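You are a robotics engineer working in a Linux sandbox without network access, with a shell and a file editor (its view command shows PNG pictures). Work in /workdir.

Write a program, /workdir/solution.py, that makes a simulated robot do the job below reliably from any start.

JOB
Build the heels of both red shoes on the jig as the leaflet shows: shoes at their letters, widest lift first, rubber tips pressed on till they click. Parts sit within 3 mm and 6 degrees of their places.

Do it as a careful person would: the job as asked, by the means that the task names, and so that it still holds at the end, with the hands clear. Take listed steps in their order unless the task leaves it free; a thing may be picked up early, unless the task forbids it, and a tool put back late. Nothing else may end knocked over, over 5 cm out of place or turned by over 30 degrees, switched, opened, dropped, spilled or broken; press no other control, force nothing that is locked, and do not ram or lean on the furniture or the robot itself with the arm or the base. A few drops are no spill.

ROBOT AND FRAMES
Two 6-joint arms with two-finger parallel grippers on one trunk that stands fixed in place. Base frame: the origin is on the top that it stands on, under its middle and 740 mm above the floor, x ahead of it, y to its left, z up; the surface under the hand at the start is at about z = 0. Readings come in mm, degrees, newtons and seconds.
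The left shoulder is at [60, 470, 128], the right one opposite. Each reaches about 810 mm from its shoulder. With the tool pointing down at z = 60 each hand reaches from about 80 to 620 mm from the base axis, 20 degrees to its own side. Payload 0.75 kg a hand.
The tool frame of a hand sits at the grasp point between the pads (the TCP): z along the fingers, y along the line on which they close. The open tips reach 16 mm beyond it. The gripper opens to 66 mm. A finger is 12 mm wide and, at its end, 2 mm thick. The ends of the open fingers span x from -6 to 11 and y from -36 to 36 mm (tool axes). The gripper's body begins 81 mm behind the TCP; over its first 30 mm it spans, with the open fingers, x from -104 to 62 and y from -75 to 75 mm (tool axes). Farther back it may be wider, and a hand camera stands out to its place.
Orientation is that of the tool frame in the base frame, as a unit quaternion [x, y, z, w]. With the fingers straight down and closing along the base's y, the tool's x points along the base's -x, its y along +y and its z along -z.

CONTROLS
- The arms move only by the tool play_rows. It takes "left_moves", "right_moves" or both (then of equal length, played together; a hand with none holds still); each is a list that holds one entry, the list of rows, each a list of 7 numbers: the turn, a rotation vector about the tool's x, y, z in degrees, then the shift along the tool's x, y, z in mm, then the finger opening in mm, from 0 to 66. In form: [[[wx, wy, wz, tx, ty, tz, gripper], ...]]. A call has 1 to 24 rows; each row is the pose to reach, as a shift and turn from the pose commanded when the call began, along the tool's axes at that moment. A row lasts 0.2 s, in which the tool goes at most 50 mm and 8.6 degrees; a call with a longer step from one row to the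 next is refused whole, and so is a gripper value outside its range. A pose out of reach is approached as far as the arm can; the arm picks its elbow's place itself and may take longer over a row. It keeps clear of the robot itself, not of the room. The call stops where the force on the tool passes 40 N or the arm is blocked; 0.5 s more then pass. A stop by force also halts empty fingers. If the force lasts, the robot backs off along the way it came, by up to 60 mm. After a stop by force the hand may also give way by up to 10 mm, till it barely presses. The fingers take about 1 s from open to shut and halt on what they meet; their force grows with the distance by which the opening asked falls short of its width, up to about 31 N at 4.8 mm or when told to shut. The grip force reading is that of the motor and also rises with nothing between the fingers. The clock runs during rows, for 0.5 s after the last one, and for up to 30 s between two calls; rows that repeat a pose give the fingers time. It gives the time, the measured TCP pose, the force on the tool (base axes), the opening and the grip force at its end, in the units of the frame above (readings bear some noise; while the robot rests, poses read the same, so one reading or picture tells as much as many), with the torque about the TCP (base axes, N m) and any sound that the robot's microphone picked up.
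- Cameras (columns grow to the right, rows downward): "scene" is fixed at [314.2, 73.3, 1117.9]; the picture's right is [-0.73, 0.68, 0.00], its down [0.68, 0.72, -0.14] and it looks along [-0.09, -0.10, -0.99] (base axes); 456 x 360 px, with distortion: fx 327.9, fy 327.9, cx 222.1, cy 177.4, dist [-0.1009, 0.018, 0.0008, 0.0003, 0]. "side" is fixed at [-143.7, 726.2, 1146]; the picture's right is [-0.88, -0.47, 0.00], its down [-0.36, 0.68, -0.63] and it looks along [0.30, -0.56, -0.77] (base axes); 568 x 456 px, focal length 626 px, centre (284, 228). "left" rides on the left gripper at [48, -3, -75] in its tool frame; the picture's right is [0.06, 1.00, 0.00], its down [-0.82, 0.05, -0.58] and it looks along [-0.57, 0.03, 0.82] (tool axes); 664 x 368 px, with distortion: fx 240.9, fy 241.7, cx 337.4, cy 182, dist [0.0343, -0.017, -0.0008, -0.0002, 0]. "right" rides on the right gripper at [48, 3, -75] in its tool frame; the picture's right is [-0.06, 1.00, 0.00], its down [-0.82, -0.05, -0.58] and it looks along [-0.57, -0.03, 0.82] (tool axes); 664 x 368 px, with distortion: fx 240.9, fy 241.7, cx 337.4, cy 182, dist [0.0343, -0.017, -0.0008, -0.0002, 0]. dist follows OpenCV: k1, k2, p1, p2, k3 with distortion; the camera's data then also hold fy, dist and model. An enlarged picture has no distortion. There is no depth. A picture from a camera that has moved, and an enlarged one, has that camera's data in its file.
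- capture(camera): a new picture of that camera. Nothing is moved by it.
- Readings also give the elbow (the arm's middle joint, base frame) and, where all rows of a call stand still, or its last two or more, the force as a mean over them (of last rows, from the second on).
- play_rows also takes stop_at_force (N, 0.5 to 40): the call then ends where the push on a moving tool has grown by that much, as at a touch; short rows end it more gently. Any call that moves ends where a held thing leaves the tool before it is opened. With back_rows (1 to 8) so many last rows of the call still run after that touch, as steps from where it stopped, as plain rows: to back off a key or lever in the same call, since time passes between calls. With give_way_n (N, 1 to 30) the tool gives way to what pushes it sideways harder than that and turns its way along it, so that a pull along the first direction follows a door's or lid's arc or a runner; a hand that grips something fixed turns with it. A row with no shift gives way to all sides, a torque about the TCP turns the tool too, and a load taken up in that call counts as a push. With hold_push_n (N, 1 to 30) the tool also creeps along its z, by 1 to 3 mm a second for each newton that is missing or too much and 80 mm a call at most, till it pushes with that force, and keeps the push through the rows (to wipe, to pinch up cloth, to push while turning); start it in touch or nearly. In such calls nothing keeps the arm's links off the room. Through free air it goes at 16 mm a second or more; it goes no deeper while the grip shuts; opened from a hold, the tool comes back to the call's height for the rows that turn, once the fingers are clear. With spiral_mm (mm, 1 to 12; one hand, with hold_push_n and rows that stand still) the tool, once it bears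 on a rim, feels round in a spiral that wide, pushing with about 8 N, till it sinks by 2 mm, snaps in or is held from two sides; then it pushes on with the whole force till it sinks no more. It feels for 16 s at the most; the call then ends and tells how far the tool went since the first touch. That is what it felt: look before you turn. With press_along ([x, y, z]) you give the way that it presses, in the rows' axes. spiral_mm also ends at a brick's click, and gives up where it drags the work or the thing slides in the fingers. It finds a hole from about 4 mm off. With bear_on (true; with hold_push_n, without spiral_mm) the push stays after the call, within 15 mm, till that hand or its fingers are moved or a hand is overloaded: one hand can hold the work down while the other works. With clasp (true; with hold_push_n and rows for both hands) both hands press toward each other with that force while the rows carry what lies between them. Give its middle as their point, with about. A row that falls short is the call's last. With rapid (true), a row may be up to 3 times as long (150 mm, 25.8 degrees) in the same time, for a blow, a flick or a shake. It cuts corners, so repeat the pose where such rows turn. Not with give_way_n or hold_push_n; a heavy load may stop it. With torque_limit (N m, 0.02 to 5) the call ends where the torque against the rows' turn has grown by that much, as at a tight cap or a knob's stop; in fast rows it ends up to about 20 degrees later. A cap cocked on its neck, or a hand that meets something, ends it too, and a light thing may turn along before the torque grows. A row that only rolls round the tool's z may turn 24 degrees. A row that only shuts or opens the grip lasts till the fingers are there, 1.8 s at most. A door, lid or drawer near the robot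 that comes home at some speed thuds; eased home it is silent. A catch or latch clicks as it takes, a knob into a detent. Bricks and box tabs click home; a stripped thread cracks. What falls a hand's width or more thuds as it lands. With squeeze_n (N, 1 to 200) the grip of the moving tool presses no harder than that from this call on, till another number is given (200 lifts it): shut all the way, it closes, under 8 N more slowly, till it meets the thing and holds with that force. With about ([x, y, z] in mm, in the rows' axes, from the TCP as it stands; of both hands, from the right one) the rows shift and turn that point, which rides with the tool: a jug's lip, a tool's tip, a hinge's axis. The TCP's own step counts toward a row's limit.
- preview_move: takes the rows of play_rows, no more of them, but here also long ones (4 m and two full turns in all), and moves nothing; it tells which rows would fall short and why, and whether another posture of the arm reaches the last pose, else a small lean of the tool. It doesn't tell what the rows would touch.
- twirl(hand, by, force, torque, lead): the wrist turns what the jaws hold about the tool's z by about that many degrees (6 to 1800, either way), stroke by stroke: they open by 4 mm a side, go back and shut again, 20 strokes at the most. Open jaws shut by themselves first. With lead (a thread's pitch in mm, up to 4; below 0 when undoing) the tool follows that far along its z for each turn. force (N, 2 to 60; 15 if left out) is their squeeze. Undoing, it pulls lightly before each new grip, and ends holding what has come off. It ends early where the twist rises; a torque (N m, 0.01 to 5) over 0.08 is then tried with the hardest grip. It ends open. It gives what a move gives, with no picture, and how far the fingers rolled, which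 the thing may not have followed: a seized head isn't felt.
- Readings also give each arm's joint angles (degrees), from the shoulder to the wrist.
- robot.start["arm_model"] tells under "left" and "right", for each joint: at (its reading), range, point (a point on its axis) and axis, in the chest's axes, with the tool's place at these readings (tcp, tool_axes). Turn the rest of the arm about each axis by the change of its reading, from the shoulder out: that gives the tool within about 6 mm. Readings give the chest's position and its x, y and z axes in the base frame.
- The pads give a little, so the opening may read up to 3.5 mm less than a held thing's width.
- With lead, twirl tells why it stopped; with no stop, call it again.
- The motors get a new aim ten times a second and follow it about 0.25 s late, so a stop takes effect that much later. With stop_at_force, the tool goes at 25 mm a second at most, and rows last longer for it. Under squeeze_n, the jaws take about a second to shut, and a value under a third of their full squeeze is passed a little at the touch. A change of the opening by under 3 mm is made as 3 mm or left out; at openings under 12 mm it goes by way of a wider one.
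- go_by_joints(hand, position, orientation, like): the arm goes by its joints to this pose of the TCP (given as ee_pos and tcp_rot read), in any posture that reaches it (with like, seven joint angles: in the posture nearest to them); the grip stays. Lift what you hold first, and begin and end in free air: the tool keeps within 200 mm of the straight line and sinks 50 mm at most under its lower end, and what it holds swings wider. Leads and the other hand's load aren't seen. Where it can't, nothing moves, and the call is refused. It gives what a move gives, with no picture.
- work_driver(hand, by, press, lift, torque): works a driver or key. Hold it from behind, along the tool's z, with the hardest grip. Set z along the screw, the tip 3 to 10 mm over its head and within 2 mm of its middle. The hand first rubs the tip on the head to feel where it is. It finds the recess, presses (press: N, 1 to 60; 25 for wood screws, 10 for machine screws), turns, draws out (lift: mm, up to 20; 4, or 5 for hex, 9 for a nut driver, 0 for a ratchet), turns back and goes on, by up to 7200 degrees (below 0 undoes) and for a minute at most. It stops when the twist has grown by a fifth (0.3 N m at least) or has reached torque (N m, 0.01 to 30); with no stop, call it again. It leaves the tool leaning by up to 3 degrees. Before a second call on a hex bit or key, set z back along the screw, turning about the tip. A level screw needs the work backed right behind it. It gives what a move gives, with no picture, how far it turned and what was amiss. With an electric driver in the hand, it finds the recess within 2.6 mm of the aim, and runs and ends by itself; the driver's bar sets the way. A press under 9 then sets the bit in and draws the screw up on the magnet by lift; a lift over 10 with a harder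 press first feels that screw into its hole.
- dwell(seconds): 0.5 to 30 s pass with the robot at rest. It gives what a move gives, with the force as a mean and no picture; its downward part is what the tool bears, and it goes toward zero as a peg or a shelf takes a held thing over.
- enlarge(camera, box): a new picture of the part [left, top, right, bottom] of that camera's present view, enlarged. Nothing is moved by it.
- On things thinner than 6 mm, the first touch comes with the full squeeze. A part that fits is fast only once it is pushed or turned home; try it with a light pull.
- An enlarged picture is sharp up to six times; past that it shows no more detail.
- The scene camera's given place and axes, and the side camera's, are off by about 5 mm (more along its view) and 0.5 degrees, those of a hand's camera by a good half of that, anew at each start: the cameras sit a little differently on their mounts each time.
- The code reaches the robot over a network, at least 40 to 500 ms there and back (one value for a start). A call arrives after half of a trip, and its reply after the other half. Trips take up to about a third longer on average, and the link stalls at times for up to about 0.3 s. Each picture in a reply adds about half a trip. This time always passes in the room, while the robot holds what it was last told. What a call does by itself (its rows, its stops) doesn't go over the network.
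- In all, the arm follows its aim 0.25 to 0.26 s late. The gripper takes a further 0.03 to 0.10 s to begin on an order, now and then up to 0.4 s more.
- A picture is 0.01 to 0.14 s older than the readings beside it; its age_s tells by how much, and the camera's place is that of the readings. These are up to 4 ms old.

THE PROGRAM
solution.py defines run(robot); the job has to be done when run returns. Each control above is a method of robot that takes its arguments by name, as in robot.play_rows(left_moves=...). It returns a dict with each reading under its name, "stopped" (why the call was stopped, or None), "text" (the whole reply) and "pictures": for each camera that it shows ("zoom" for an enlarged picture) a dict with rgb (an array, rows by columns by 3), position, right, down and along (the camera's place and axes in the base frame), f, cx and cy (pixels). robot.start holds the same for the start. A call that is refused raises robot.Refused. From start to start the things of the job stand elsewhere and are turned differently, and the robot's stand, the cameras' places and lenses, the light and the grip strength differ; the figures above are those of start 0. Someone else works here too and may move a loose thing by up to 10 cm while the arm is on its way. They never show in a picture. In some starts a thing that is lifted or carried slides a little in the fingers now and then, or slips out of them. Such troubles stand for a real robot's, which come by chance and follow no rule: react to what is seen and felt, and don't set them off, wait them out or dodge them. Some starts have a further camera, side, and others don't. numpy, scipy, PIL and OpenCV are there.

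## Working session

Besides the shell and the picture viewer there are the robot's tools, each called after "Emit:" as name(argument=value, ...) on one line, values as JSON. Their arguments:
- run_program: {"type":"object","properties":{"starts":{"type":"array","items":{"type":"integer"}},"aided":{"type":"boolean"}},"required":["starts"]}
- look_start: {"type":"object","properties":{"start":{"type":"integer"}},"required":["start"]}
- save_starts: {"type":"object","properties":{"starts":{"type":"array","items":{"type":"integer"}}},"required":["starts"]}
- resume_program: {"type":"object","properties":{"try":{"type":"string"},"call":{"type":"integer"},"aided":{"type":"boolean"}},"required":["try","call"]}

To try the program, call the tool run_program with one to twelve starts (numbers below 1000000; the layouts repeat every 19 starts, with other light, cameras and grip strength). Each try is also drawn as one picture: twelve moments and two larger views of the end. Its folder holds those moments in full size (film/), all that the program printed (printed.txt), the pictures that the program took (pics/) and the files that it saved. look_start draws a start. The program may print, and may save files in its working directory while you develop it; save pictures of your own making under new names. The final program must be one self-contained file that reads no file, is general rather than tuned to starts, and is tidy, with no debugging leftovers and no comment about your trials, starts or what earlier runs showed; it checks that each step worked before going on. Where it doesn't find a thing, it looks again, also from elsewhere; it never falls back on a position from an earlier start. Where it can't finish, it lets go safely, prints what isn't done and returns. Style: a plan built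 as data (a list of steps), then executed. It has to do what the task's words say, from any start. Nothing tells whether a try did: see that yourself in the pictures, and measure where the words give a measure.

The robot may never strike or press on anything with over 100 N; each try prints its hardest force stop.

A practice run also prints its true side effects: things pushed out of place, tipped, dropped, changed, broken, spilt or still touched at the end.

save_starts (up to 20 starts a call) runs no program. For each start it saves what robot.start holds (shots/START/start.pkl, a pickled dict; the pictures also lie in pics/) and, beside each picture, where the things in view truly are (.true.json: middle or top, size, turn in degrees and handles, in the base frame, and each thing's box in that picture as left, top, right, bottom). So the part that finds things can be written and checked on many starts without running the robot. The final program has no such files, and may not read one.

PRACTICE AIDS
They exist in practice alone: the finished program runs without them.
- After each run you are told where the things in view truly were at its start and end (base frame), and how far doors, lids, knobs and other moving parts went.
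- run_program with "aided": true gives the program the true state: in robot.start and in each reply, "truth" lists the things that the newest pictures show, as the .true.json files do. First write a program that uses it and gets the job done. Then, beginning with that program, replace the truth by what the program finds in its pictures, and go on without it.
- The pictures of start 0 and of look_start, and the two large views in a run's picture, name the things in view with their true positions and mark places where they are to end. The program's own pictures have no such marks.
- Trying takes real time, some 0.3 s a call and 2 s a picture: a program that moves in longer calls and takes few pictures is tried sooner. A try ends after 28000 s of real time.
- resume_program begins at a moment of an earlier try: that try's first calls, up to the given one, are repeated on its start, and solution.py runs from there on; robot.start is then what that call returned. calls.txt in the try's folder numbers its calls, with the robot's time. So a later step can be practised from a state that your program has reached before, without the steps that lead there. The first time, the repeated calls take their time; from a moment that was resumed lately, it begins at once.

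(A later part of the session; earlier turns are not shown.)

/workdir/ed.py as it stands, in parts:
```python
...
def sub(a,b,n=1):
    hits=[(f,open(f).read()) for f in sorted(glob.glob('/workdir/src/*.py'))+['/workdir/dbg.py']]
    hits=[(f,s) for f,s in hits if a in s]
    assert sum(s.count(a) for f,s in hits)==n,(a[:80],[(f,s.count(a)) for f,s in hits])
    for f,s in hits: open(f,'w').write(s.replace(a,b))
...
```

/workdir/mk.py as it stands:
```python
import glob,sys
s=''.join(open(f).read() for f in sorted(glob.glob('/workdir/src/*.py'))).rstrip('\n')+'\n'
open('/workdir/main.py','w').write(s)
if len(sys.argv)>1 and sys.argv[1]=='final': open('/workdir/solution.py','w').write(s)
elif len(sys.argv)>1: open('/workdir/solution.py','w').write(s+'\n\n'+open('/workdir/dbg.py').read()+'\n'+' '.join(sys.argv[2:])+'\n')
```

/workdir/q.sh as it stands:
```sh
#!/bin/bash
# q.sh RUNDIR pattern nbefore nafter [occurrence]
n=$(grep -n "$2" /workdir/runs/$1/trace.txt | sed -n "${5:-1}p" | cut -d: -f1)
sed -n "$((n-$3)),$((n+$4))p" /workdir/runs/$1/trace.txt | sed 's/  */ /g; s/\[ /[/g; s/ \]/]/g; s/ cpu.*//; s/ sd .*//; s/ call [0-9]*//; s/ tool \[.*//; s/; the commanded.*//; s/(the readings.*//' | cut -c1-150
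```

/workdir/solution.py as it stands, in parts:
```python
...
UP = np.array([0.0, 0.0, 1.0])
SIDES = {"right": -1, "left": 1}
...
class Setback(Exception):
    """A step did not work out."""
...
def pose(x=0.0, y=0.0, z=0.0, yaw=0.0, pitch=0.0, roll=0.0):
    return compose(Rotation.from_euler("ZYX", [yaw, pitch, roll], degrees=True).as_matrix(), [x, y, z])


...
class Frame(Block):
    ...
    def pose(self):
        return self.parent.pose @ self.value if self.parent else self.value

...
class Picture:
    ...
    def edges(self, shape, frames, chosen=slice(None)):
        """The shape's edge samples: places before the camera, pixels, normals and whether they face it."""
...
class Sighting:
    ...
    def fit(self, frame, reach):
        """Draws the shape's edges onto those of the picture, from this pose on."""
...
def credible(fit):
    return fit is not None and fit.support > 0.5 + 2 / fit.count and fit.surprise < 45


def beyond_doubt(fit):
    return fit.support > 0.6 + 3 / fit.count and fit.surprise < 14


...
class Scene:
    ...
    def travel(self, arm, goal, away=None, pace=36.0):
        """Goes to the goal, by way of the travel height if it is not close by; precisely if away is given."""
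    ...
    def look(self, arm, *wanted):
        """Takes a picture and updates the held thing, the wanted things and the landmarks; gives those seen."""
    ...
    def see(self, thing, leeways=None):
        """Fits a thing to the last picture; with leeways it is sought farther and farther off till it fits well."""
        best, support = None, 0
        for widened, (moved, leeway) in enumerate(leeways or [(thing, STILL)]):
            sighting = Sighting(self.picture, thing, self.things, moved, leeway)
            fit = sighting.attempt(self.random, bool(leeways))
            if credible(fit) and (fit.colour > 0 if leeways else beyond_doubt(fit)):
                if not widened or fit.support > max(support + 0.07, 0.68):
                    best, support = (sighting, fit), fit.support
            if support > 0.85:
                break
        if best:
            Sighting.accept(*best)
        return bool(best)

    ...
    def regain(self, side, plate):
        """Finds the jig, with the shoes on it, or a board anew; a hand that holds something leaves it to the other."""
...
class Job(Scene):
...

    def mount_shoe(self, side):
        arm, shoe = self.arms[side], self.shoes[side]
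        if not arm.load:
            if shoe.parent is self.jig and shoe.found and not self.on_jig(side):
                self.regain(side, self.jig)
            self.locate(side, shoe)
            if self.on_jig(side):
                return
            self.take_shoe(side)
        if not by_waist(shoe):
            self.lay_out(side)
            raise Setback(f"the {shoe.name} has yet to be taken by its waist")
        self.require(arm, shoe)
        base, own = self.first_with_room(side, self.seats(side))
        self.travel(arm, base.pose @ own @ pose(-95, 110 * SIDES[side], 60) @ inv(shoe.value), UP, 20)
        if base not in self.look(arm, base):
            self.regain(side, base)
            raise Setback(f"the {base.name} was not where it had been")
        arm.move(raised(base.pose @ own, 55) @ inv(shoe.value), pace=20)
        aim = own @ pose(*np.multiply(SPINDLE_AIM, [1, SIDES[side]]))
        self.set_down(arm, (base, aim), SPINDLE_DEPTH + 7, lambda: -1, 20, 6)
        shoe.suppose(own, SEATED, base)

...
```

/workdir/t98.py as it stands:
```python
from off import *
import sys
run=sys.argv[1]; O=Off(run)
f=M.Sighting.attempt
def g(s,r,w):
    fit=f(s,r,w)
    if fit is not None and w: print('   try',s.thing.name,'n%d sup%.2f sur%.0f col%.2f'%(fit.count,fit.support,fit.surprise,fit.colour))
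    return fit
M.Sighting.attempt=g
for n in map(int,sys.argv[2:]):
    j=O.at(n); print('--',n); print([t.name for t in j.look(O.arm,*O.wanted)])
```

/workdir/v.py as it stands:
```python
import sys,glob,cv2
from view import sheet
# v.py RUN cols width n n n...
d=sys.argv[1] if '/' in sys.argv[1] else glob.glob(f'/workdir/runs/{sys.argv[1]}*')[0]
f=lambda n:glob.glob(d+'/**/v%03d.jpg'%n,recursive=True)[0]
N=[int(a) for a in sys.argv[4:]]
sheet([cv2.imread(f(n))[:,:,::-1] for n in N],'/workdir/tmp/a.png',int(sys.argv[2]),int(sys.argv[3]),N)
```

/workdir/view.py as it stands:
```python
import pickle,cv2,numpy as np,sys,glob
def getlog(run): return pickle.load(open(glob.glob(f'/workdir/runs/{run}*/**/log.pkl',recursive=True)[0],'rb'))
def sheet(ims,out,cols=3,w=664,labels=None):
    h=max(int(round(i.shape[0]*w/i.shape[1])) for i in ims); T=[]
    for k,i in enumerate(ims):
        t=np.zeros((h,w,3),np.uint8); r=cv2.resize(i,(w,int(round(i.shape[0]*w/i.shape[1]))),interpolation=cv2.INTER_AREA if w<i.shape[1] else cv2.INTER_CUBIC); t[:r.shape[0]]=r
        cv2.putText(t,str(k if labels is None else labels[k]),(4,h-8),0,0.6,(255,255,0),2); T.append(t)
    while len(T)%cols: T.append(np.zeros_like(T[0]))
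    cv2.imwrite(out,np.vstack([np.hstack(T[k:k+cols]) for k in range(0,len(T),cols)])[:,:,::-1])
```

```bash
cd /workdir && python v.py 045_start416 2 700 36 51 && for r in 042 043 045; do cat runs/${r}_start*/trace.txt | grep "+ .* shoe .* in hand" | sed 's/.*col\([-0-9.]*\).*/\1/' ; done | sort -n | awk '{a[NR]=$1} END{print NR, a[1],a[2],a[5],a[int(NR*.05)],a[int(NR*.5)]}'; for r in 042 043 045; do cat runs/${r}_start*/trace.txt | grep "+ .* shoe .* in \(room\|jig\|.* board\)" | sed 's/.*col\([-0-9.]*\).*/\1/' ; done | sort -n | awk '{a[NR]=$1} END{print NR, a[1],a[2],a[5],a[int(NR*.05)],a[int(NR*.5)]}'; python t98.py 045_start401 23 26 29 2>&1 | cut -c1-120
```

```text
565 0.11 0.14 0.19 0.29 0.40
1629 0.00 0.04 0.07 0.23 0.40
-- 23
PIC 23 right call 1 tool [ 181.5 -209.1   77. ] ypr[ 99.2 -11.5  57.3] cpu 0
   try right shoe n114 sup0.92 sur4 col-0.05
   try right shoe n114 sup0.92 sur3 col-0.05
   try right shoe n114 sup0.94 sur1 col-0.05
[]
-- 26
PIC 26 right call 1 tool [ 175.6 -198.4   76.2] ypr[109.8  -3.9  56.6] cpu 3
   try right shoe n115 sup0.90 sur7 col-0.10
   try right shoe n115 sup0.90 sur4 col-0.10
   try right shoe n115 sup0.90 sur0 col-0.08
[]
-- 29
PIC 29 right call 1 tool [ 170.4 -186.    76.5] ypr[119.5   3.3  57.3] cpu 3
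   try right shoe n116 sup0.96 sur11 col-0.03
   try right shoe n116 sup0.97 sur8 col-0.03
   try right shoe n117 sup0.97 sur0 col-0.03
[]
```

View /workdir/tmp/a.png

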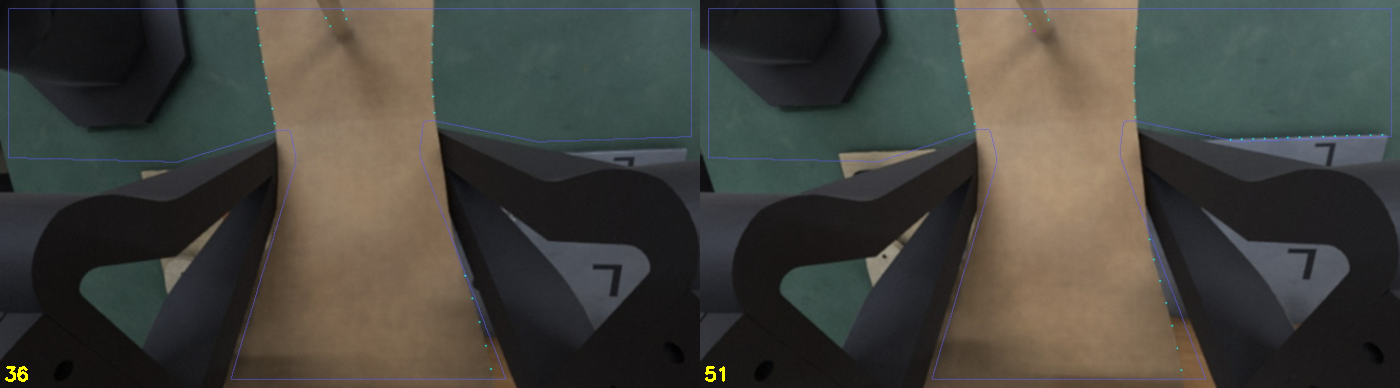

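```bash
cd /workdir && cp -r src tmp/src_045 && cat ed.py && python - <<'E'
from ed import *
sub("""            if credible(fit) and (fit.colour > 0 if leeways else beyond_doubt(fit)):
""","""            if credible(fit) and (recognised(thing, fit) if leeways else beyond_doubt(fit)):
""")
sub("""def beyond_doubt(fit):
""",'''def recognised(thing, fit):
    """Whether a fit has the thing's colour or, as a large thing in the shade may, just nearly all of its edges."""
    return fit.colour > 0 or thing.landmark and fit.count > 60 and fit.support > 0.85


def beyond_doubt(fit):
''')
sub("""        self.travel(arm, base.pose @ own @ pose(-95, 110 * SIDES[side], 60) @ inv(shoe.value), UP, 20)
        if base not in self.look(arm, base):
            self.regain(side, base)
            raise Setback(f"the {base.name} was not where it had been")
""","""        self.sight_seat(side, base, own)
""")
sub("""    def mount_shoe(self, side):
""",'''    def sight_seat(self, side, base, own):
        """Looks past the held shoe at the jig or the board that is to take it."""
        arm, shoe = self.arms[side], self.shoes[side]
        for back in (95, 40):
            self.travel(arm, base.pose @ own @ pose(-back, 110 * SIDES[side], 60) @ inv(shoe.value), UP, 20)
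            if base in self.look(arm, base):
                return
        self.regain(side, base)
        raise Setback(f"the {base.name} was not where it had been")

    def mount_shoe(self, side):
''')
E
python mk.py dev "_D['stop']='put the brown'" && python t98.py 045_start416 24 27 2>&1 | cut -c1-140 && awk 'length>120' src/*.py; tail -3 solution.py
```

```text
import glob
def sub(a,b,n=1):
    hits=[(f,open(f).read()) for f in sorted(glob.glob('/workdir/src/*.py'))+['/workdir/dbg.py']]
    hits=[(f,s) for f,s in hits if a in s]
    assert sum(s.count(a) for f,s in hits)==n,(a[:80],[(f,s.count(a)) for f,s in hits])
    for f,s in hits: open(f,'w').write(s.replace(a,b))
def swap(start,end,b):
    "replace from start marker up to (not including) end marker"
    hits=[(f,open(f).read()) for f in sorted(glob.glob('/workdir/src/*.py'))]
    hits=[(f,s) for f,s in hits if start in s]; assert len(hits)==1 and hits[0][1].count(start)==1,start
    f,s=hits[0]; i=s.index(start); j=s.index(end,i+len(start)) if end else len(s); open(f,'w').write(s[:i]+b+s[j:])
-- 24
PIC 24 right call 1 tool [ 173.5 -188.7   74.5] ypr[120.5   0.8  56.2] cpu 0
   try right shoe n102 sup0.97 sur39 col-0.10
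    + right shoe n102 sup0.97 sur39 col-0.10 in room [ 147.9 -277.4   35.8] ypr[120.1   2.2  69.9] sd [0.4 0.3 0.3 1.7 1.8 1.5]
['right shoe']
-- 27
PIC 27 right call 1 tool [ 177.7 -205.5   86.5] ypr[110.4  -4.4  50.6] cpu 1
   try right shoe n105 sup0.99 sur2 col-0.04
    + right shoe n105 sup0.99 sur2 col-0.04 in room [ 150.5 -274.    38.1] ypr[119.9   2.5  68.3] sd [0.3 0.3 0.3 1.6 1.6 1.4]
['right shoe']
        return r

_D['stop']='put the brown'
```

Emit:
run_program(starts=[401,416,287,477,496,1009,1024,1028])

```text
start 401: the program ran to its end; ended at 275 s after 124 calls; force stops 0; side effects: none; picture: runs/046_start401/film.png
truly, at the start (base frame, mm): heeling jig middle [330.0, 75.0, 59.0], turned -90.0 degrees; left red shoe middle [314.0, 243.0, 67.0], turned -1.0 degrees; brown heel lift middle [338.0, 357.0, 20.0], turned 0.0 degrees; cream heel lift middle [253.0, 357.0, 20.0], turned 0.0 degrees; orange heel lift middle [423.0, 357.0, 20.0], turned 0.0 degrees; grey heel lift middle [338.0, 439.0, 20.0], turned 0.0 degrees; right red shoe middle [303.0, -77.0, 33.0], turned -147.0 degrees; brown heel lift middle [449.0, -287.0, 20.0], turned -2.0 degrees; cream heel lift middle [364.0, -285.0, 20.0], turned -2.0 degrees; orange heel lift middle [281.0, -200.0, 20.0], turned -2.0 degrees; grey heel lift middle [366.0, -203.0, 20.0], turned -2.0 degrees; rubber heel tip middle [423.0, 439.0, 20.0], turned 0.0 degrees; rubber heel tip middle [279.0, -282.0, 20.0], turned -2.0 degrees; right heel parts board middle [368.0, -191.0, 51.0], turned -92.0 degrees; left heel parts board middle [340.0, 345.0, 51.0], turned -90.0 degrees; leaflet middle [636.0, 131.0, 133.0], turned -93.0 degrees
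truly, at the end (base frame, mm): heeling jig middle [330.0, 75.0, 59.0], turned -90.0 degrees; left red shoe middle [330.0, 128.0, 89.0], turned 0.0 degrees; brown heel lift middle [338.0, 357.0, 20.0], turned 0.0 degrees; cream heel lift middle [253.0, 357.0, 20.0], turned 0.0 degrees; orange heel lift middle [423.0, 357.0, 20.0], turned 0.0 degrees; grey heel lift middle [338.0, 439.0, 20.0], turned 0.0 degrees; right red shoe middle [330.0, 22.0, 89.0], turned 0.0 degrees; brown heel lift middle [449.0, -287.0, 20.0], turned -2.0 degrees; cream heel lift middle [364.0, -285.0, 20.0], turned -2.0 degrees; orange heel lift middle [281.0, -200.0, 20.0], turned -2.0 degrees; grey heel lift middle [366.0, -203.0, 20.0], turned -2.0 degrees; rubber heel tip middle [424.0, 439.0, 20.0], turned 0.0 degrees; rubber heel tip middle [279.0, -282.0, 20.0], turned -2.0 degrees; left heel parts board middle [340.0, 345.0, 51.0], turned -90.0 degrees; right heel parts board middle [368.0, -191.0, 51.0], turned -92.0 degrees; duster middle [264.0, 605.0, 19.0], its own corners [[333.0, 650.0, 1.0], [312.0, 576.0, 18.0], [174.0, 554.0, 1.0], [177.0, 636.0, 11.0]], 24% lying open
Setback at 'set the right shoe on the jig': the right shoe has yet to be taken by its waist

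start 416: the program ran to its end; ended at 354 s after 139 calls; force stops 0; side effects: none; picture: runs/046_start416/film.png
truly, at the start (base frame, mm): heeling jig middle [330.0, -25.0, 59.0], turned -90.0 degrees; left red shoe middle [346.0, 168.0, 73.0], turned 3.0 degrees; brown heel lift middle [339.0, 267.0, 20.0], turned 3.0 degrees; cream heel lift middle [254.0, 262.0, 20.0], turned 3.0 degrees; orange heel lift middle [424.0, 271.0, 20.0], turned 3.0 degrees; grey heel lift middle [335.0, 349.0, 20.0], turned 3.0 degrees; right red shoe middle [257.0, -166.0, 29.0], turned -158.0 degrees; brown heel lift middle [421.0, -402.0, 20.0], turned 1.0 degrees; cream heel lift middle [337.0, -404.0, 20.0], turned 1.0 degrees; orange heel lift middle [250.0, -323.0, 20.0], turned 1.0 degrees; grey heel lift middle [335.0, -322.0, 20.0], turned 1.0 degrees; rubber heel tip middle [420.0, 353.0, 20.0], turned 3.0 degrees; rubber heel tip middle [252.0, -405.0, 20.0], turned 1.0 degrees; right heel parts board middle [337.0, -310.0, 51.0], turned -89.0 degrees; left heel parts board middle [341.0, 255.0, 51.0], turned -87.0 degrees; leaflet middle [611.0, -121.0, 133.0], turned -96.0 degrees
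truly, at the end (base frame, mm): heeling jig middle [330.0, -25.0, 59.0], turned -90.0 degrees; left red shoe middle [330.0, 28.0, 89.0], turned 0.0 degrees; brown heel lift middle [339.0, 266.0, 20.0], turned 3.0 degrees; cream heel lift middle [255.0, 262.0, 20.0], turned 3.0 degrees; orange heel lift middle [424.0, 271.0, 20.0], turned 3.0 degrees; grey heel lift middle [335.0, 348.0, 20.0], turned 3.0 degrees; right red shoe middle [330.0, -78.0, 89.0], turned 0.0 degrees; brown heel lift middle [421.0, -402.0, 20.0], turned 1.0 degrees; cream heel lift middle [337.0, -404.0, 20.0], turned 1.0 degrees; orange heel lift middle [250.0, -323.0, 20.0], turned 1.0 degrees; grey heel lift middle [335.0, -322.0, 20.0], turned 1.0 degrees; rubber heel tip middle [420.0, 353.0, 20.0], turned 3.0 degrees; rubber heel tip middle [252.0, -405.0, 20.0], turned 1.0 degrees; right heel parts board middle [337.0, -310.0, 51.0], turned -89.0 degrees; left heel parts board middle [342.0, 255.0, 51.0], turned -87.0 degrees; duster middle [264.0, 505.0, 19.0], its own corners [[333.0, 550.0, 1.0], [312.0, 476.0, 18.0], [174.0, 454.0, 1.0], [177.0, 536.0, 11.0]], 24% lying open
Setback at 'set the right shoe on the jig': the right shoe has yet to be taken by its waist

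start 287: the program ran to its end; ended at 408 s after 181 calls; force stops 0; side effects: none; picture: runs/046_start287/film.png
truly, at the start (base frame, mm): heeling jig middle [330.0, 75.0, 59.0], turned -90.0 degrees; left red shoe middle [314.0, 243.0, 67.0], turned -1.0 degrees; brown heel lift middle [338.0, 357.0, 20.0], turned 0.0 degrees; cream heel lift middle [253.0, 357.0, 20.0], turned 0.0 degrees; orange heel lift middle [423.0, 357.0, 20.0], turned 0.0 degrees; grey heel lift middle [339.0, 439.0, 20.0], turned 0.0 degrees; right red shoe middle [303.0, -77.0, 33.0], turned -147.0 degrees; brown heel lift middle [448.0, -288.0, 20.0], turned -2.0 degrees; cream heel lift middle [364.0, -285.0, 20.0], turned -2.0 degrees; orange heel lift middle [281.0, -200.0, 20.0], turned -2.0 degrees; grey heel lift middle [366.0, -203.0, 20.0], turned -2.0 degrees; rubber heel tip middle [424.0, 439.0, 20.0], turned 0.0 degrees; rubber heel tip middle [279.0, -282.0, 20.0], turned -2.0 degrees; right heel parts board middle [368.0, -191.0, 51.0], turned -92.0 degrees; left heel parts board middle [340.0, 345.0, 51.0], turned -90.0 degrees; leaflet middle [636.0, 131.0, 133.0], turned -93.0 degrees
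truly, at the end (base frame, mm): heeling jig middle [330.0, 75.0, 59.0], turned -90.0 degrees; left red shoe middle [330.0, 128.0, 89.0], turned 0.0 degrees; brown heel lift middle [338.0, 357.0, 20.0], turned 0.0 degrees; cream heel lift middle [253.0, 357.0, 20.0], turned 0.0 degrees; orange heel lift middle [423.0, 357.0, 20.0], turned 0.0 degrees; grey heel lift middle [339.0, 439.0, 20.0], turned 0.0 degrees; right red shoe middle [330.0, 22.0, 89.0], turned 0.0 degrees; brown heel lift middle [449.0, -288.0, 20.0], turned -2.0 degrees; cream heel lift middle [364.0, -285.0, 20.0], turned -2.0 degrees; orange heel lift middle [282.0, -200.0, 20.0], turned -2.0 degrees; grey heel lift middle [367.0, -203.0, 20.0], turned -2.0 degrees; rubber heel tip middle [424.0, 439.0, 20.0], turned 0.0 degrees; rubber heel tip middle [279.0, -282.0, 20.0], turned -2.0 degrees; left heel parts board middle [340.0, 345.0, 51.0], turned -90.0 degrees; right heel parts board middle [369.0, -191.0, 51.0], turned -92.0 degrees; duster middle [264.0, 605.0, 19.0], its own corners [[333.0, 650.0, 1.0], [312.0, 576.0, 18.0], [174.0, 554.0, 1.0], [177.0, 636.0, 11.0]], 24% lying open
Setback at 'set the right shoe on the jig': the right shoe has yet to be taken by its waist
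Setback at 'set the right shoe on the jig': the right shoe does not sit on the jig
Setback at 'set the right shoe on the jig': the right shoe is not in the fingers

start 477: the program ran to its end; ended at 428 s after 178 calls; force stops 0; side effects: none; picture: runs/046_start477/film.png
truly, at the start (base frame, mm): heeling jig middle [330.0, 75.0, 59.0], turned -90.0 degrees; left red shoe middle [314.0, 243.0, 67.0], turned -1.0 degrees; brown heel lift middle [338.0, 357.0, 20.0], turned 0.0 degrees; cream heel lift middle [253.0, 357.0, 20.0], turned 0.0 degrees; orange heel lift middle [423.0, 357.0, 20.0], turned 0.0 degrees; grey heel lift middle [339.0, 439.0, 20.0], turned 0.0 degrees; right red shoe middle [303.0, -77.0, 33.0], turned -147.0 degrees; brown heel lift middle [448.0, -288.0, 20.0], turned -2.0 degrees; cream heel lift middle [364.0, -285.0, 20.0], turned -2.0 degrees; orange heel lift middle [281.0, -200.0, 20.0], turned -2.0 degrees; grey heel lift middle [366.0, -203.0, 20.0], turned -2.0 degrees; rubber heel tip middle [424.0, 439.0, 20.0], turned 0.0 degrees; rubber heel tip middle [279.0, -282.0, 20.0], turned -2.0 degrees; right heel parts board middle [368.0, -191.0, 51.0], turned -92.0 degrees; left heel parts board middle [340.0, 345.0, 51.0], turned -90.0 degrees; leaflet middle [636.0, 131.0, 133.0], turned -93.0 degrees
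truly, at the end (base frame, mm): heeling jig middle [330.0, 75.0, 59.0], turned -90.0 degrees; left red shoe middle [330.0, 128.0, 89.0], turned 0.0 degrees; brown heel lift middle [338.0, 357.0, 20.0], turned 0.0 degrees; cream heel lift middle [253.0, 357.0, 20.0], turned 0.0 degrees; orange heel lift middle [423.0, 357.0, 20.0], turned 0.0 degrees; grey heel lift middle [339.0, 439.0, 20.0], turned 0.0 degrees; right red shoe middle [330.0, 22.0, 89.0], turned 0.0 degrees; brown heel lift middle [449.0, -288.0, 20.0], turned -2.0 degrees; cream heel lift middle [364.0, -285.0, 20.0], turned -2.0 degrees; orange heel lift middle [281.0, -200.0, 20.0], turned -2.0 degrees; grey heel lift middle [367.0, -203.0, 20.0], turned -2.0 degrees; rubber heel tip middle [424.0, 439.0, 20.0], turned 0.0 degrees; rubber heel tip middle [279.0, -282.0, 20.0], turned -2.0 degrees; left heel parts board middle [340.0, 345.0, 51.0], turned -90.0 degrees; right heel parts board middle [368.0, -191.0, 51.0], turned -92.0 degrees; duster middle [264.0, 605.0, 19.0], its own corners [[333.0, 650.0, 1.0], [312.0, 576.0, 18.0], [174.0, 554.0, 1.0], [177.0, 636.0, 11.0]], 24% lying open
Setback at 'set the right shoe on the jig': the right shoe is not in the fingers
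Setback at 'set the right shoe on the jig': the right shoe has yet to be taken by its waist
Setback at 'set the right shoe on the jig': the right shoe does not sit on the jig

start 496: the program ran to its end; ended at 1407 s after 313 calls; force stops 0; side effects: none; picture: runs/046_start496/film.png
truly, at the start (base frame, mm): heeling jig middle [330.0, 75.0, 59.0], turned -90.0 degrees; left red shoe middle [314.0, 243.0, 67.0], turned -1.0 degrees; brown heel lift middle [338.0, 357.0, 20.0], turned 0.0 degrees; cream heel lift middle [253.0, 357.0, 20.0], turned 0.0 degrees; orange heel lift middle [423.0, 357.0, 20.0], turned 0.0 degrees; grey heel lift middle [338.0, 439.0, 20.0], turned 0.0 degrees; right red shoe middle [303.0, -77.0, 33.0], turned -147.0 degrees; brown heel lift middle [449.0, -287.0, 20.0], turned -2.0 degrees; cream heel lift middle [364.0, -285.0, 20.0], turned -2.0 degrees; orange heel lift middle [281.0, -200.0, 20.0], turned -2.0 degrees; grey heel lift middle [366.0, -203.0, 20.0], turned -2.0 degrees; rubber heel tip middle [423.0, 439.0, 20.0], turned 0.0 degrees; rubber heel tip middle [279.0, -282.0, 20.0], turned -2.0 degrees; right heel parts board middle [368.0, -191.0, 51.0], turned -92.0 degrees; left heel parts board middle [340.0, 345.0, 51.0], turned -90.0 degrees; leaflet middle [636.0, 131.0, 133.0], turned -93.0 degrees
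truly, at the end (base frame, mm): heeling jig middle [330.0, 75.0, 59.0], turned -90.0 degrees; left red shoe middle [330.0, 128.0, 89.0], turned 0.0 degrees; brown heel lift middle [338.0, 357.0, 20.0], turned 0.0 degrees; cream heel lift middle [253.0, 357.0, 20.0], turned 0.0 degrees; orange heel lift middle [423.0, 357.0, 20.0], turned 0.0 degrees; grey heel lift middle [338.0, 439.0, 20.0], turned 0.0 degrees; right red shoe middle [330.0, 23.0, 89.0], turned 0.0 degrees; brown heel lift middle [449.0, -287.0, 20.0], turned -2.0 degrees; cream heel lift middle [364.0, -285.0, 20.0], turned -2.0 degrees; orange heel lift middle [298.0, -241.0, 12.0], turned -3.0 degrees; grey heel lift middle [463.0, -229.0, 12.0], turned 40.0 degrees; rubber heel tip middle [424.0, 439.0, 20.0], turned 0.0 degrees; rubber heel tip middle [279.0, -282.0, 20.0], turned -2.0 degrees; left heel parts board middle [340.0, 345.0, 51.0], turned -90.0 degrees; right heel parts board middle [369.0, -191.0, 51.0], turned -92.0 degrees; duster middle [264.0, 605.0, 19.0], its own corners [[333.0, 650.0, 1.0], [312.0, 576.0, 18.0], [174.0, 554.0, 1.0], [177.0, 636.0, 11.0]], 24% lying open
Setback at 'set the right shoe on the jig': the right shoe has yet to be taken by its waist
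Setback at 'set the right shoe on the jig': the right shoe was not found
Setback at 'set the right shoe on the jig': the right shoe was not found
Setback at 'set the right shoe on the jig': the right shoe was not found
Setback at 'set the right shoe on the jig': the right shoe was not found
Setback at 'set the right shoe on the jig': the right shoe has yet to be taken by its waist
Setback at 'set the right shoe on the jig': the right shoe does not sit on the jig

start 1009: the program ran to its end; ended at 372 s after 162 calls; force stops 0; side effects: none; picture: runs/046_start1009/film.png
truly, at the start (base frame, mm): heeling jig middle [330.0, 75.0, 59.0], turned -90.0 degrees; left red shoe middle [314.0, 243.0, 67.0], turned -1.0 degrees; brown heel lift middle [338.0, 357.0, 20.0], turned 0.0 degrees; cream heel lift middle [253.0, 357.0, 20.0], turned 0.0 degrees; orange heel lift middle [423.0, 357.0, 20.0], turned 0.0 degrees; grey heel lift middle [338.0, 439.0, 20.0], turned 0.0 degrees; right red shoe middle [303.0, -77.0, 33.0], turned -147.0 degrees; brown heel lift middle [449.0, -287.0, 20.0], turned -2.0 degrees; cream heel lift middle [364.0, -285.0, 20.0], turned -2.0 degrees; orange heel lift middle [281.0, -200.0, 20.0], turned -2.0 degrees; grey heel lift middle [366.0, -203.0, 20.0], turned -2.0 degrees; rubber heel tip middle [423.0, 439.0, 20.0], turned 0.0 degrees; rubber heel tip middle [279.0, -282.0, 20.0], turned -2.0 degrees; right heel parts board middle [368.0, -191.0, 51.0], turned -92.0 degrees; left heel parts board middle [340.0, 345.0, 51.0], turned -90.0 degrees; leaflet middle [636.0, 131.0, 133.0], turned -93.0 degrees
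truly, at the end (base frame, mm): heeling jig middle [330.0, 75.0, 59.0], turned -90.0 degrees; left red shoe middle [330.0, 128.0, 89.0], turned 0.0 degrees; brown heel lift middle [338.0, 357.0, 20.0], turned 0.0 degrees; cream heel lift middle [253.0, 357.0, 20.0], turned 0.0 degrees; orange heel lift middle [423.0, 357.0, 20.0], turned 0.0 degrees; grey heel lift middle [338.0, 439.0, 20.0], turned 0.0 degrees; right red shoe middle [330.0, 22.0, 89.0], turned 0.0 degrees; brown heel lift middle [449.0, -287.0, 20.0], turned -2.0 degrees; cream heel lift middle [364.0, -284.0, 20.0], turned -2.0 degrees; orange heel lift middle [282.0, -200.0, 20.0], turned -2.0 degrees; grey heel lift middle [367.0, -202.0, 20.0], turned -2.0 degrees; rubber heel tip middle [424.0, 439.0, 20.0], turned 0.0 degrees; rubber heel tip middle [280.0, -282.0, 20.0], turned -2.0 degrees; left heel parts board middle [340.0, 345.0, 51.0], turned -90.0 degrees; right heel parts board middle [369.0, -191.0, 51.0], turned -92.0 degrees; duster middle [264.0, 605.0, 19.0], its own corners [[333.0, 650.0, 1.0], [312.0, 576.0, 18.0], [174.0, 554.0, 1.0], [177.0, 636.0, 11.0]], 24% lying open
Setback at 'set the right shoe on the jig': the right shoe has yet to be taken by its waist
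Setback at 'set the right shoe on the jig': the right shoe does not sit on the jig

start 1024: the program ran to its end; ended at 330 s after 134 calls; force stops 0; side effects: none; picture: runs/046_start1024/film.png
truly, at the start (base frame, mm): heeling jig middle [330.0, -25.0, 59.0], turned -90.0 degrees; left red shoe middle [346.0, 168.0, 73.0], turned 3.0 degrees; brown heel lift middle [339.0, 267.0, 20.0], turned 3.0 degrees; cream heel lift middle [254.0, 262.0, 20.0], turned 3.0 degrees; orange heel lift middle [424.0, 271.0, 20.0], turned 3.0 degrees; grey heel lift middle [335.0, 348.0, 20.0], turned 3.0 degrees; right red shoe middle [257.0, -166.0, 29.0], turned -158.0 degrees; brown heel lift middle [421.0, -403.0, 20.0], turned 1.0 degrees; cream heel lift middle [336.0, -404.0, 20.0], turned 1.0 degrees; orange heel lift middle [250.0, -323.0, 20.0], turned 1.0 degrees; grey heel lift middle [335.0, -322.0, 20.0], turned 1.0 degrees; rubber heel tip middle [420.0, 353.0, 20.0], turned 3.0 degrees; rubber heel tip middle [252.0, -405.0, 20.0], turned 1.0 degrees; right heel parts board middle [337.0, -310.0, 51.0], turned -89.0 degrees; duster middle [264.0, 505.0, 19.0], its own corners [[333.0, 550.0, 1.0], [312.0, 476.0, 18.0], [174.0, 454.0, 1.0], [177.0, 536.0, 11.0]], 24% lying open; lasting pin middle [492.0, 670.0, 26.0], turned -90.0 degrees
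truly, at the end (base frame, mm): heeling jig middle [330.0, -25.0, 59.0], turned -90.0 degrees; left red shoe middle [330.0, 28.0, 89.0], turned 0.0 degrees; brown heel lift middle [339.0, 267.0, 20.0], turned 3.0 degrees; cream heel lift middle [255.0, 262.0, 20.0], turned 3.0 degrees; orange heel lift middle [424.0, 271.0, 20.0], turned 3.0 degrees; grey heel lift middle [335.0, 348.0, 20.0], turned 3.0 degrees; right red shoe middle [330.0, -78.0, 89.0], turned 0.0 degrees; brown heel lift middle [421.0, -403.0, 20.0], turned 1.0 degrees; cream heel lift middle [336.0, -404.0, 20.0], turned 1.0 degrees; orange heel lift middle [250.0, -323.0, 20.0], turned 1.0 degrees; grey heel lift middle [335.0, -322.0, 20.0], turned 1.0 degrees; rubber heel tip middle [420.0, 353.0, 20.0], turned 3.0 degrees; rubber heel tip middle [252.0, -405.0, 20.0], turned 1.0 degrees; right heel parts board middle [337.0, -310.0, 51.0], turned -89.0 degrees; left heel parts board middle [342.0, 255.0, 51.0], turned -87.0 degrees; duster middle [264.0, 505.0, 19.0], its own corners [[333.0, 550.0, 1.0], [312.0, 476.0, 18.0], [174.0, 454.0, 1.0], [177.0, 536.0, 11.0]], 24% lying open
Setback at 'set the right shoe on the jig': the right shoe has yet to be taken by its waist

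start 1028: the program ran to its end; ended at 305 s after 139 calls; force stops 0; side effects: none; picture: runs/046_start1028/film.png
truly, at the start (base frame, mm): heeling jig middle [330.0, 75.0, 59.0], turned -90.0 degrees; left red shoe middle [314.0, 243.0, 67.0], turned -1.0 degrees; brown heel lift middle [338.0, 357.0, 20.0], turned 0.0 degrees; cream heel lift middle [253.0, 357.0, 20.0], turned 0.0 degrees; orange heel lift middle [423.0, 357.0, 20.0], turned 0.0 degrees; grey heel lift middle [338.0, 439.0, 20.0], turned 0.0 degrees; right red shoe middle [303.0, -77.0, 33.0], turned -147.0 degrees; brown heel lift middle [449.0, -287.0, 20.0], turned -2.0 degrees; cream heel lift middle [364.0, -285.0, 20.0], turned -2.0 degrees; orange heel lift middle [281.0, -200.0, 20.0], turned -2.0 degrees; grey heel lift middle [366.0, -203.0, 20.0], turned -2.0 degrees; rubber heel tip middle [423.0, 439.0, 20.0], turned 0.0 degrees; rubber heel tip middle [279.0, -282.0, 20.0], turned -2.0 degrees; right heel parts board middle [368.0, -191.0, 51.0], turned -92.0 degrees; left heel parts board middle [340.0, 345.0, 51.0], turned -90.0 degrees; leaflet middle [636.0, 131.0, 133.0], turned -93.0 degrees
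truly, at the end (base frame, mm): heeling jig middle [330.0, 75.0, 59.0], turned -90.0 degrees; left red shoe middle [330.0, 128.0, 89.0], turned 1.0 degrees; brown heel lift middle [338.0, 357.0, 20.0], turned 0.0 degrees; cream heel lift middle [253.0, 357.0, 20.0], turned 0.0 degrees; orange heel lift middle [423.0, 357.0, 20.0], turned 0.0 degrees; grey heel lift middle [338.0, 439.0, 20.0], turned 0.0 degrees; right red shoe middle [330.0, 22.0, 89.0], turned 0.0 degrees; brown heel lift middle [449.0, -287.0, 20.0], turned -2.0 degrees; cream heel lift middle [364.0, -285.0, 20.0], turned -2.0 degrees; orange heel lift middle [281.0, -200.0, 20.0], turned -2.0 degrees; grey heel lift middle [366.0, -203.0, 20.0], turned -2.0 degrees; rubber heel tip middle [424.0, 439.0, 20.0], turned 0.0 degrees; rubber heel tip middle [279.0, -282.0, 20.0], turned -2.0 degrees; left heel parts board middle [340.0, 345.0, 51.0], turned -90.0 degrees; right heel parts board middle [368.0, -191.0, 51.0], turned -92.0 degrees; duster middle [264.0, 605.0, 19.0], its own corners [[333.0, 650.0, 1.0], [312.0, 576.0, 18.0], [174.0, 554.0, 1.0], [177.0, 636.0, 11.0]], 24% lying open
Setback at 'set the right shoe on the jig': the right shoe has yet to be taken by its waist
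```

```bash
cd /workdir && ./q.sh 046_start496 "has yet" 42 16 | cut -c1-160
```

```text
 == hunt True
 play right 10 t95 [304.3 -241.4 193.4] ypr[-0.4 -0.8 0.8] trail [-2.5 1.4 4.6] F [0.9 0.9 2.2] w 66.0 
 play right 5 t97 [297.2 -238.5 213.6] ypr[-1.6 -1. 2.9] trail [0.6 -2.8 -6.] F [0.2 0.2 -2.6] w 66.0 
STEP set the right shoe on the jig
 play right 6 t99 [282.4 -121.8 223.7] ypr[-11.5 0.1 -1.2] trail [0.1 -3.2 -0.8] F [-3. -5.3 -2.5] w 66.0 
PIC 15 right
 - right shoe n92 sup0.23 sur6 col0.36
 - right shoe n125 sup0.30 sur1 col0.88
 - right shoe n140 sup0.23 sur6 col0.84
 - right shoe n103 sup0.18 sur2 col0.90
 - right shoe n66 sup0.38 sur9 col0.75
 + right shoe n79 sup0.62 sur5 col0.87 in room [362.2 -12.5 25.9] ypr[-143.2 -5.2 68.8]
 == hunt True
 play right 9 t113 [254.5 -102. 198.] ypr[27.2 -0.1 -0.7] trail [1.9 -0.9 4.1] F [0.7 0.7 1.7] w 66.0 
PIC 16 right
 + right shoe n160 sup0.84 sur3 col1.41 WIDE5 in room [370. -12.3 39.2] ypr[-145.4 1. 67.9]
 == grasp [80.9 8.2 1.7] ypr[0. -31. -60.]
 == SHORT via 3.4 [316.7 -42.7 200.] ypr[-174.5 -10.3 10.]
 play right 54 t132 [318.2 -41.7 127.1] ypr[-174.6 -9.7 10.4] trail [-2.2 2.7 5.1] F [-0.3 -0.4 1.6] w 66.0 
PIC 17 right
 + right shoe n93 sup0.98 sur4 col0.90 in room [368.9 -12.2 42.8] ypr[-145.8 2.3 67.8]
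 play right 10 t136 [310.5 -50.2 97.2] ypr[-174.7 -9.7 9.8] trail [-1.9 2.8 3.8] F [-2.4 -3.7 0.8] w 66.0 
PIC 18 right
 + right shoe n70 sup0.91 sur1 col0.62 in room [369.7 -12.4 44.] ypr[-145.7 1.9 67.8]
 play right 13 t140 [307.9 -61.9 53.7] ypr[-175.1 -9.2 9.9] trail [3.5 0.3 6.9] F [1.4 4.6 9.3] w 66.0 
 play right 3 t142 [307.8 -61.9 53.3] ypr[-175. -9. 9.7] trail [4.1 1. 10.4] F [1.7 3.3 12.4] w 66.0 
 == advance 3.7 miss [4.8 -2.3 3.5]
PIC 19 right
 - right shoe n65 sup0.29 sur12 col0.39
 - right shoe n76 sup0.34 sur20 col0.54
 + right shoe n72 sup0.79 sur6 col0.39 WIDE5 in room [365.6 -13. 57.6] ypr[-143.3 10.4 58.2]
 play right 1 t146 [307.8 -61.9 52.6] ypr[-175. -8.6 9.3] trail [4.1 1.2 9.9] F [2.5 4. 12.2] w 65.4 
 play right 13 t150 [310.2 -60.3 127.4] ypr[-174.4 -7.8 8.5] trail [-1. 0.7 -16.8] F [0.1 1.3 -7.1] w 65.4 
 == SHORT via 5.4 [310.2 -60.3 260.] ypr[-174.4 -7.8 8.5]
 play right 55 t164 [108.2 -207.3 75.7] ypr[85.3 -9.1 20.8] trail [0.7 -0.5 0.8] F [-2.3 -0.3 -1.2] w 65.4 
PIC 20 right
 + right shoe n72 sup0.89 sur2 col0.39 in hand [-60. -39.8 21.2] ypr[30.3 22.3 54.6]
 play right 10 t168 [109. -203. 42.6] ypr[85. -8.5 21.1] trail [2.5 0.9 1.9] F [0.2 -0.5 -0.4] w 65.4 
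 play right 3 t169 [109.4 -202.8 41.4] ypr[84.8 -8.4 21.] trail [2.8 1.1 1.9] F [0.5 -0.6 1.] w 65.4 
 == advance -0.2 miss [2.1 1.5 -0.2]
 play right 1 t171 [109.5 -202.7 41.3] ypr[84.8 -8.5 21.1] trail [2.9 1.2 1.8] F [1.2 0.4 3.9] w 66.0 
 play right 5 t173 [132. -217.8 98.] ypr[85.4 -7.4 22.] trail [-0.8 -4.2 -7.2] F [-0.5 0.6 -7.5] w 66.0 
SETBACK the right shoe has yet to be taken by its waist
 play right 3 t175 [142.6 -225.2 122.1] ypr[85.2 -6.4 22.9] trail [-1.7 -3. -7.2] F [-1. 0.8 -6.3] w 66.0 
 play right 1 t176 [142.7 -225.2 122.4] ypr[85.2 -6.4 22.9] trail [-1.6 -3. -6.9] F [-0.8 1. -6.9] w 66.0 
STEP set the right shoe on the jig
 play right 35 t185 [109.4 -220.3 221.] ypr[-1.8 0.5 -1.8] trail [0.7 -2.5 -7.6] F [0.4 -1.3 -6.7] w 66.0 
PIC 21 right
 - right board n91 sup0.52 sur3 col0.11
 - right shoe n90 sup0.32 sur4 col0.99
 - right shoe n137 sup0.45 sur18 col1.11
 - right shoe n96 sup0.39 sur2 col1.04
 - right shoe n132 sup0.28 sur3 col1.08
 - right shoe n140 sup0.34 sur8 col0.92
 - right shoe n141 sup0.50 sur8 col1.11
 - right shoe n143 sup0.30 sur5 col1.04
 == hunt False
 play right 4 t194 [109.4 -219. 224.] ypr[9.6 0.4 -1.2] trail [0.3 -4.9 -4.3] F [-0.3 -3.6 -5.1] w 66.0 
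PIC 22 right
```

View /workdir/runs/046_start496/film.png

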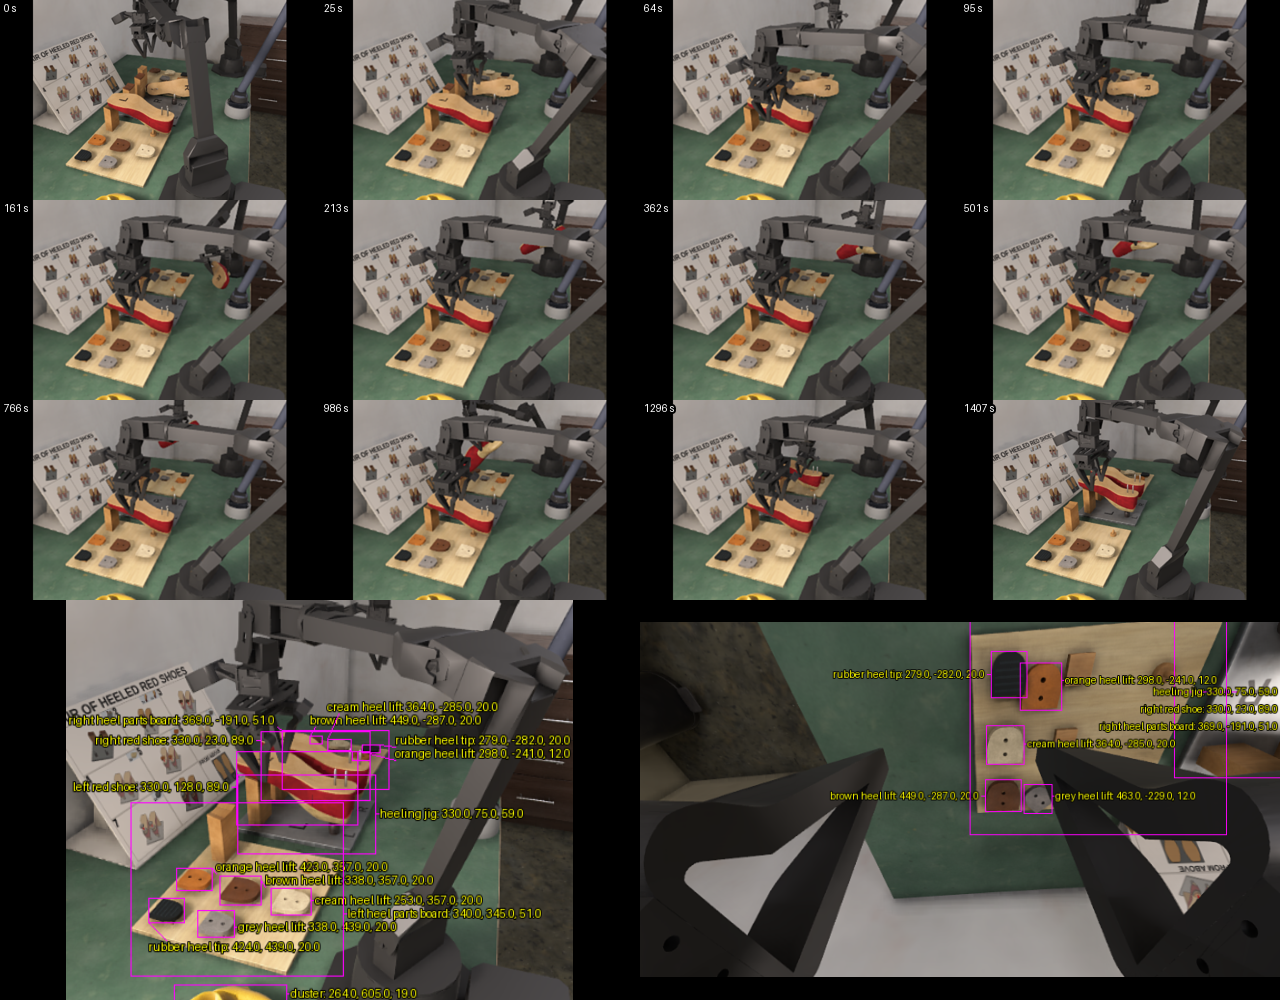

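```bash
cd /workdir && python v.py 046_start496 3 600 17 18 19 20 21 22 && grep -n "SETBACK\|hunt True\|== grasp" runs/046_start496/trace.txt | cut -c1-120 | tail -22
```

```text
79: == hunt True
106: == hunt True
114: == hunt True
122: == hunt True
131: == hunt True
140: == hunt True
152: == hunt True
156: == grasp [80.9  8.2  1.7] ypr[  0. -31. -60.]
182:SETBACK the right shoe has yet to be taken by its waist call 60
342:SETBACK the right shoe was not found call 89
498:SETBACK the right shoe was not found call 116
654:SETBACK the right shoe was not found call 143
810:SETBACK the right shoe was not found call 170
904: == hunt True
932: == hunt True
936: == grasp [85.5  9.  -6. ] ypr[  0. -31. -90.]
962:SETBACK the right shoe has yet to be taken by its waist call 214
975: == hunt True
980: == grasp [58.   3.6  6.2] ypr[  2.5 -11.7 -12.3]
1030:SETBACK the right shoe does not sit on the jig call 255
1033: == grasp [58.   3.6  2. ] ypr[  0. -12.   0.]
1078: == grasp [58.  -3.6  2. ] ypr[  0. -12.   0.]
```

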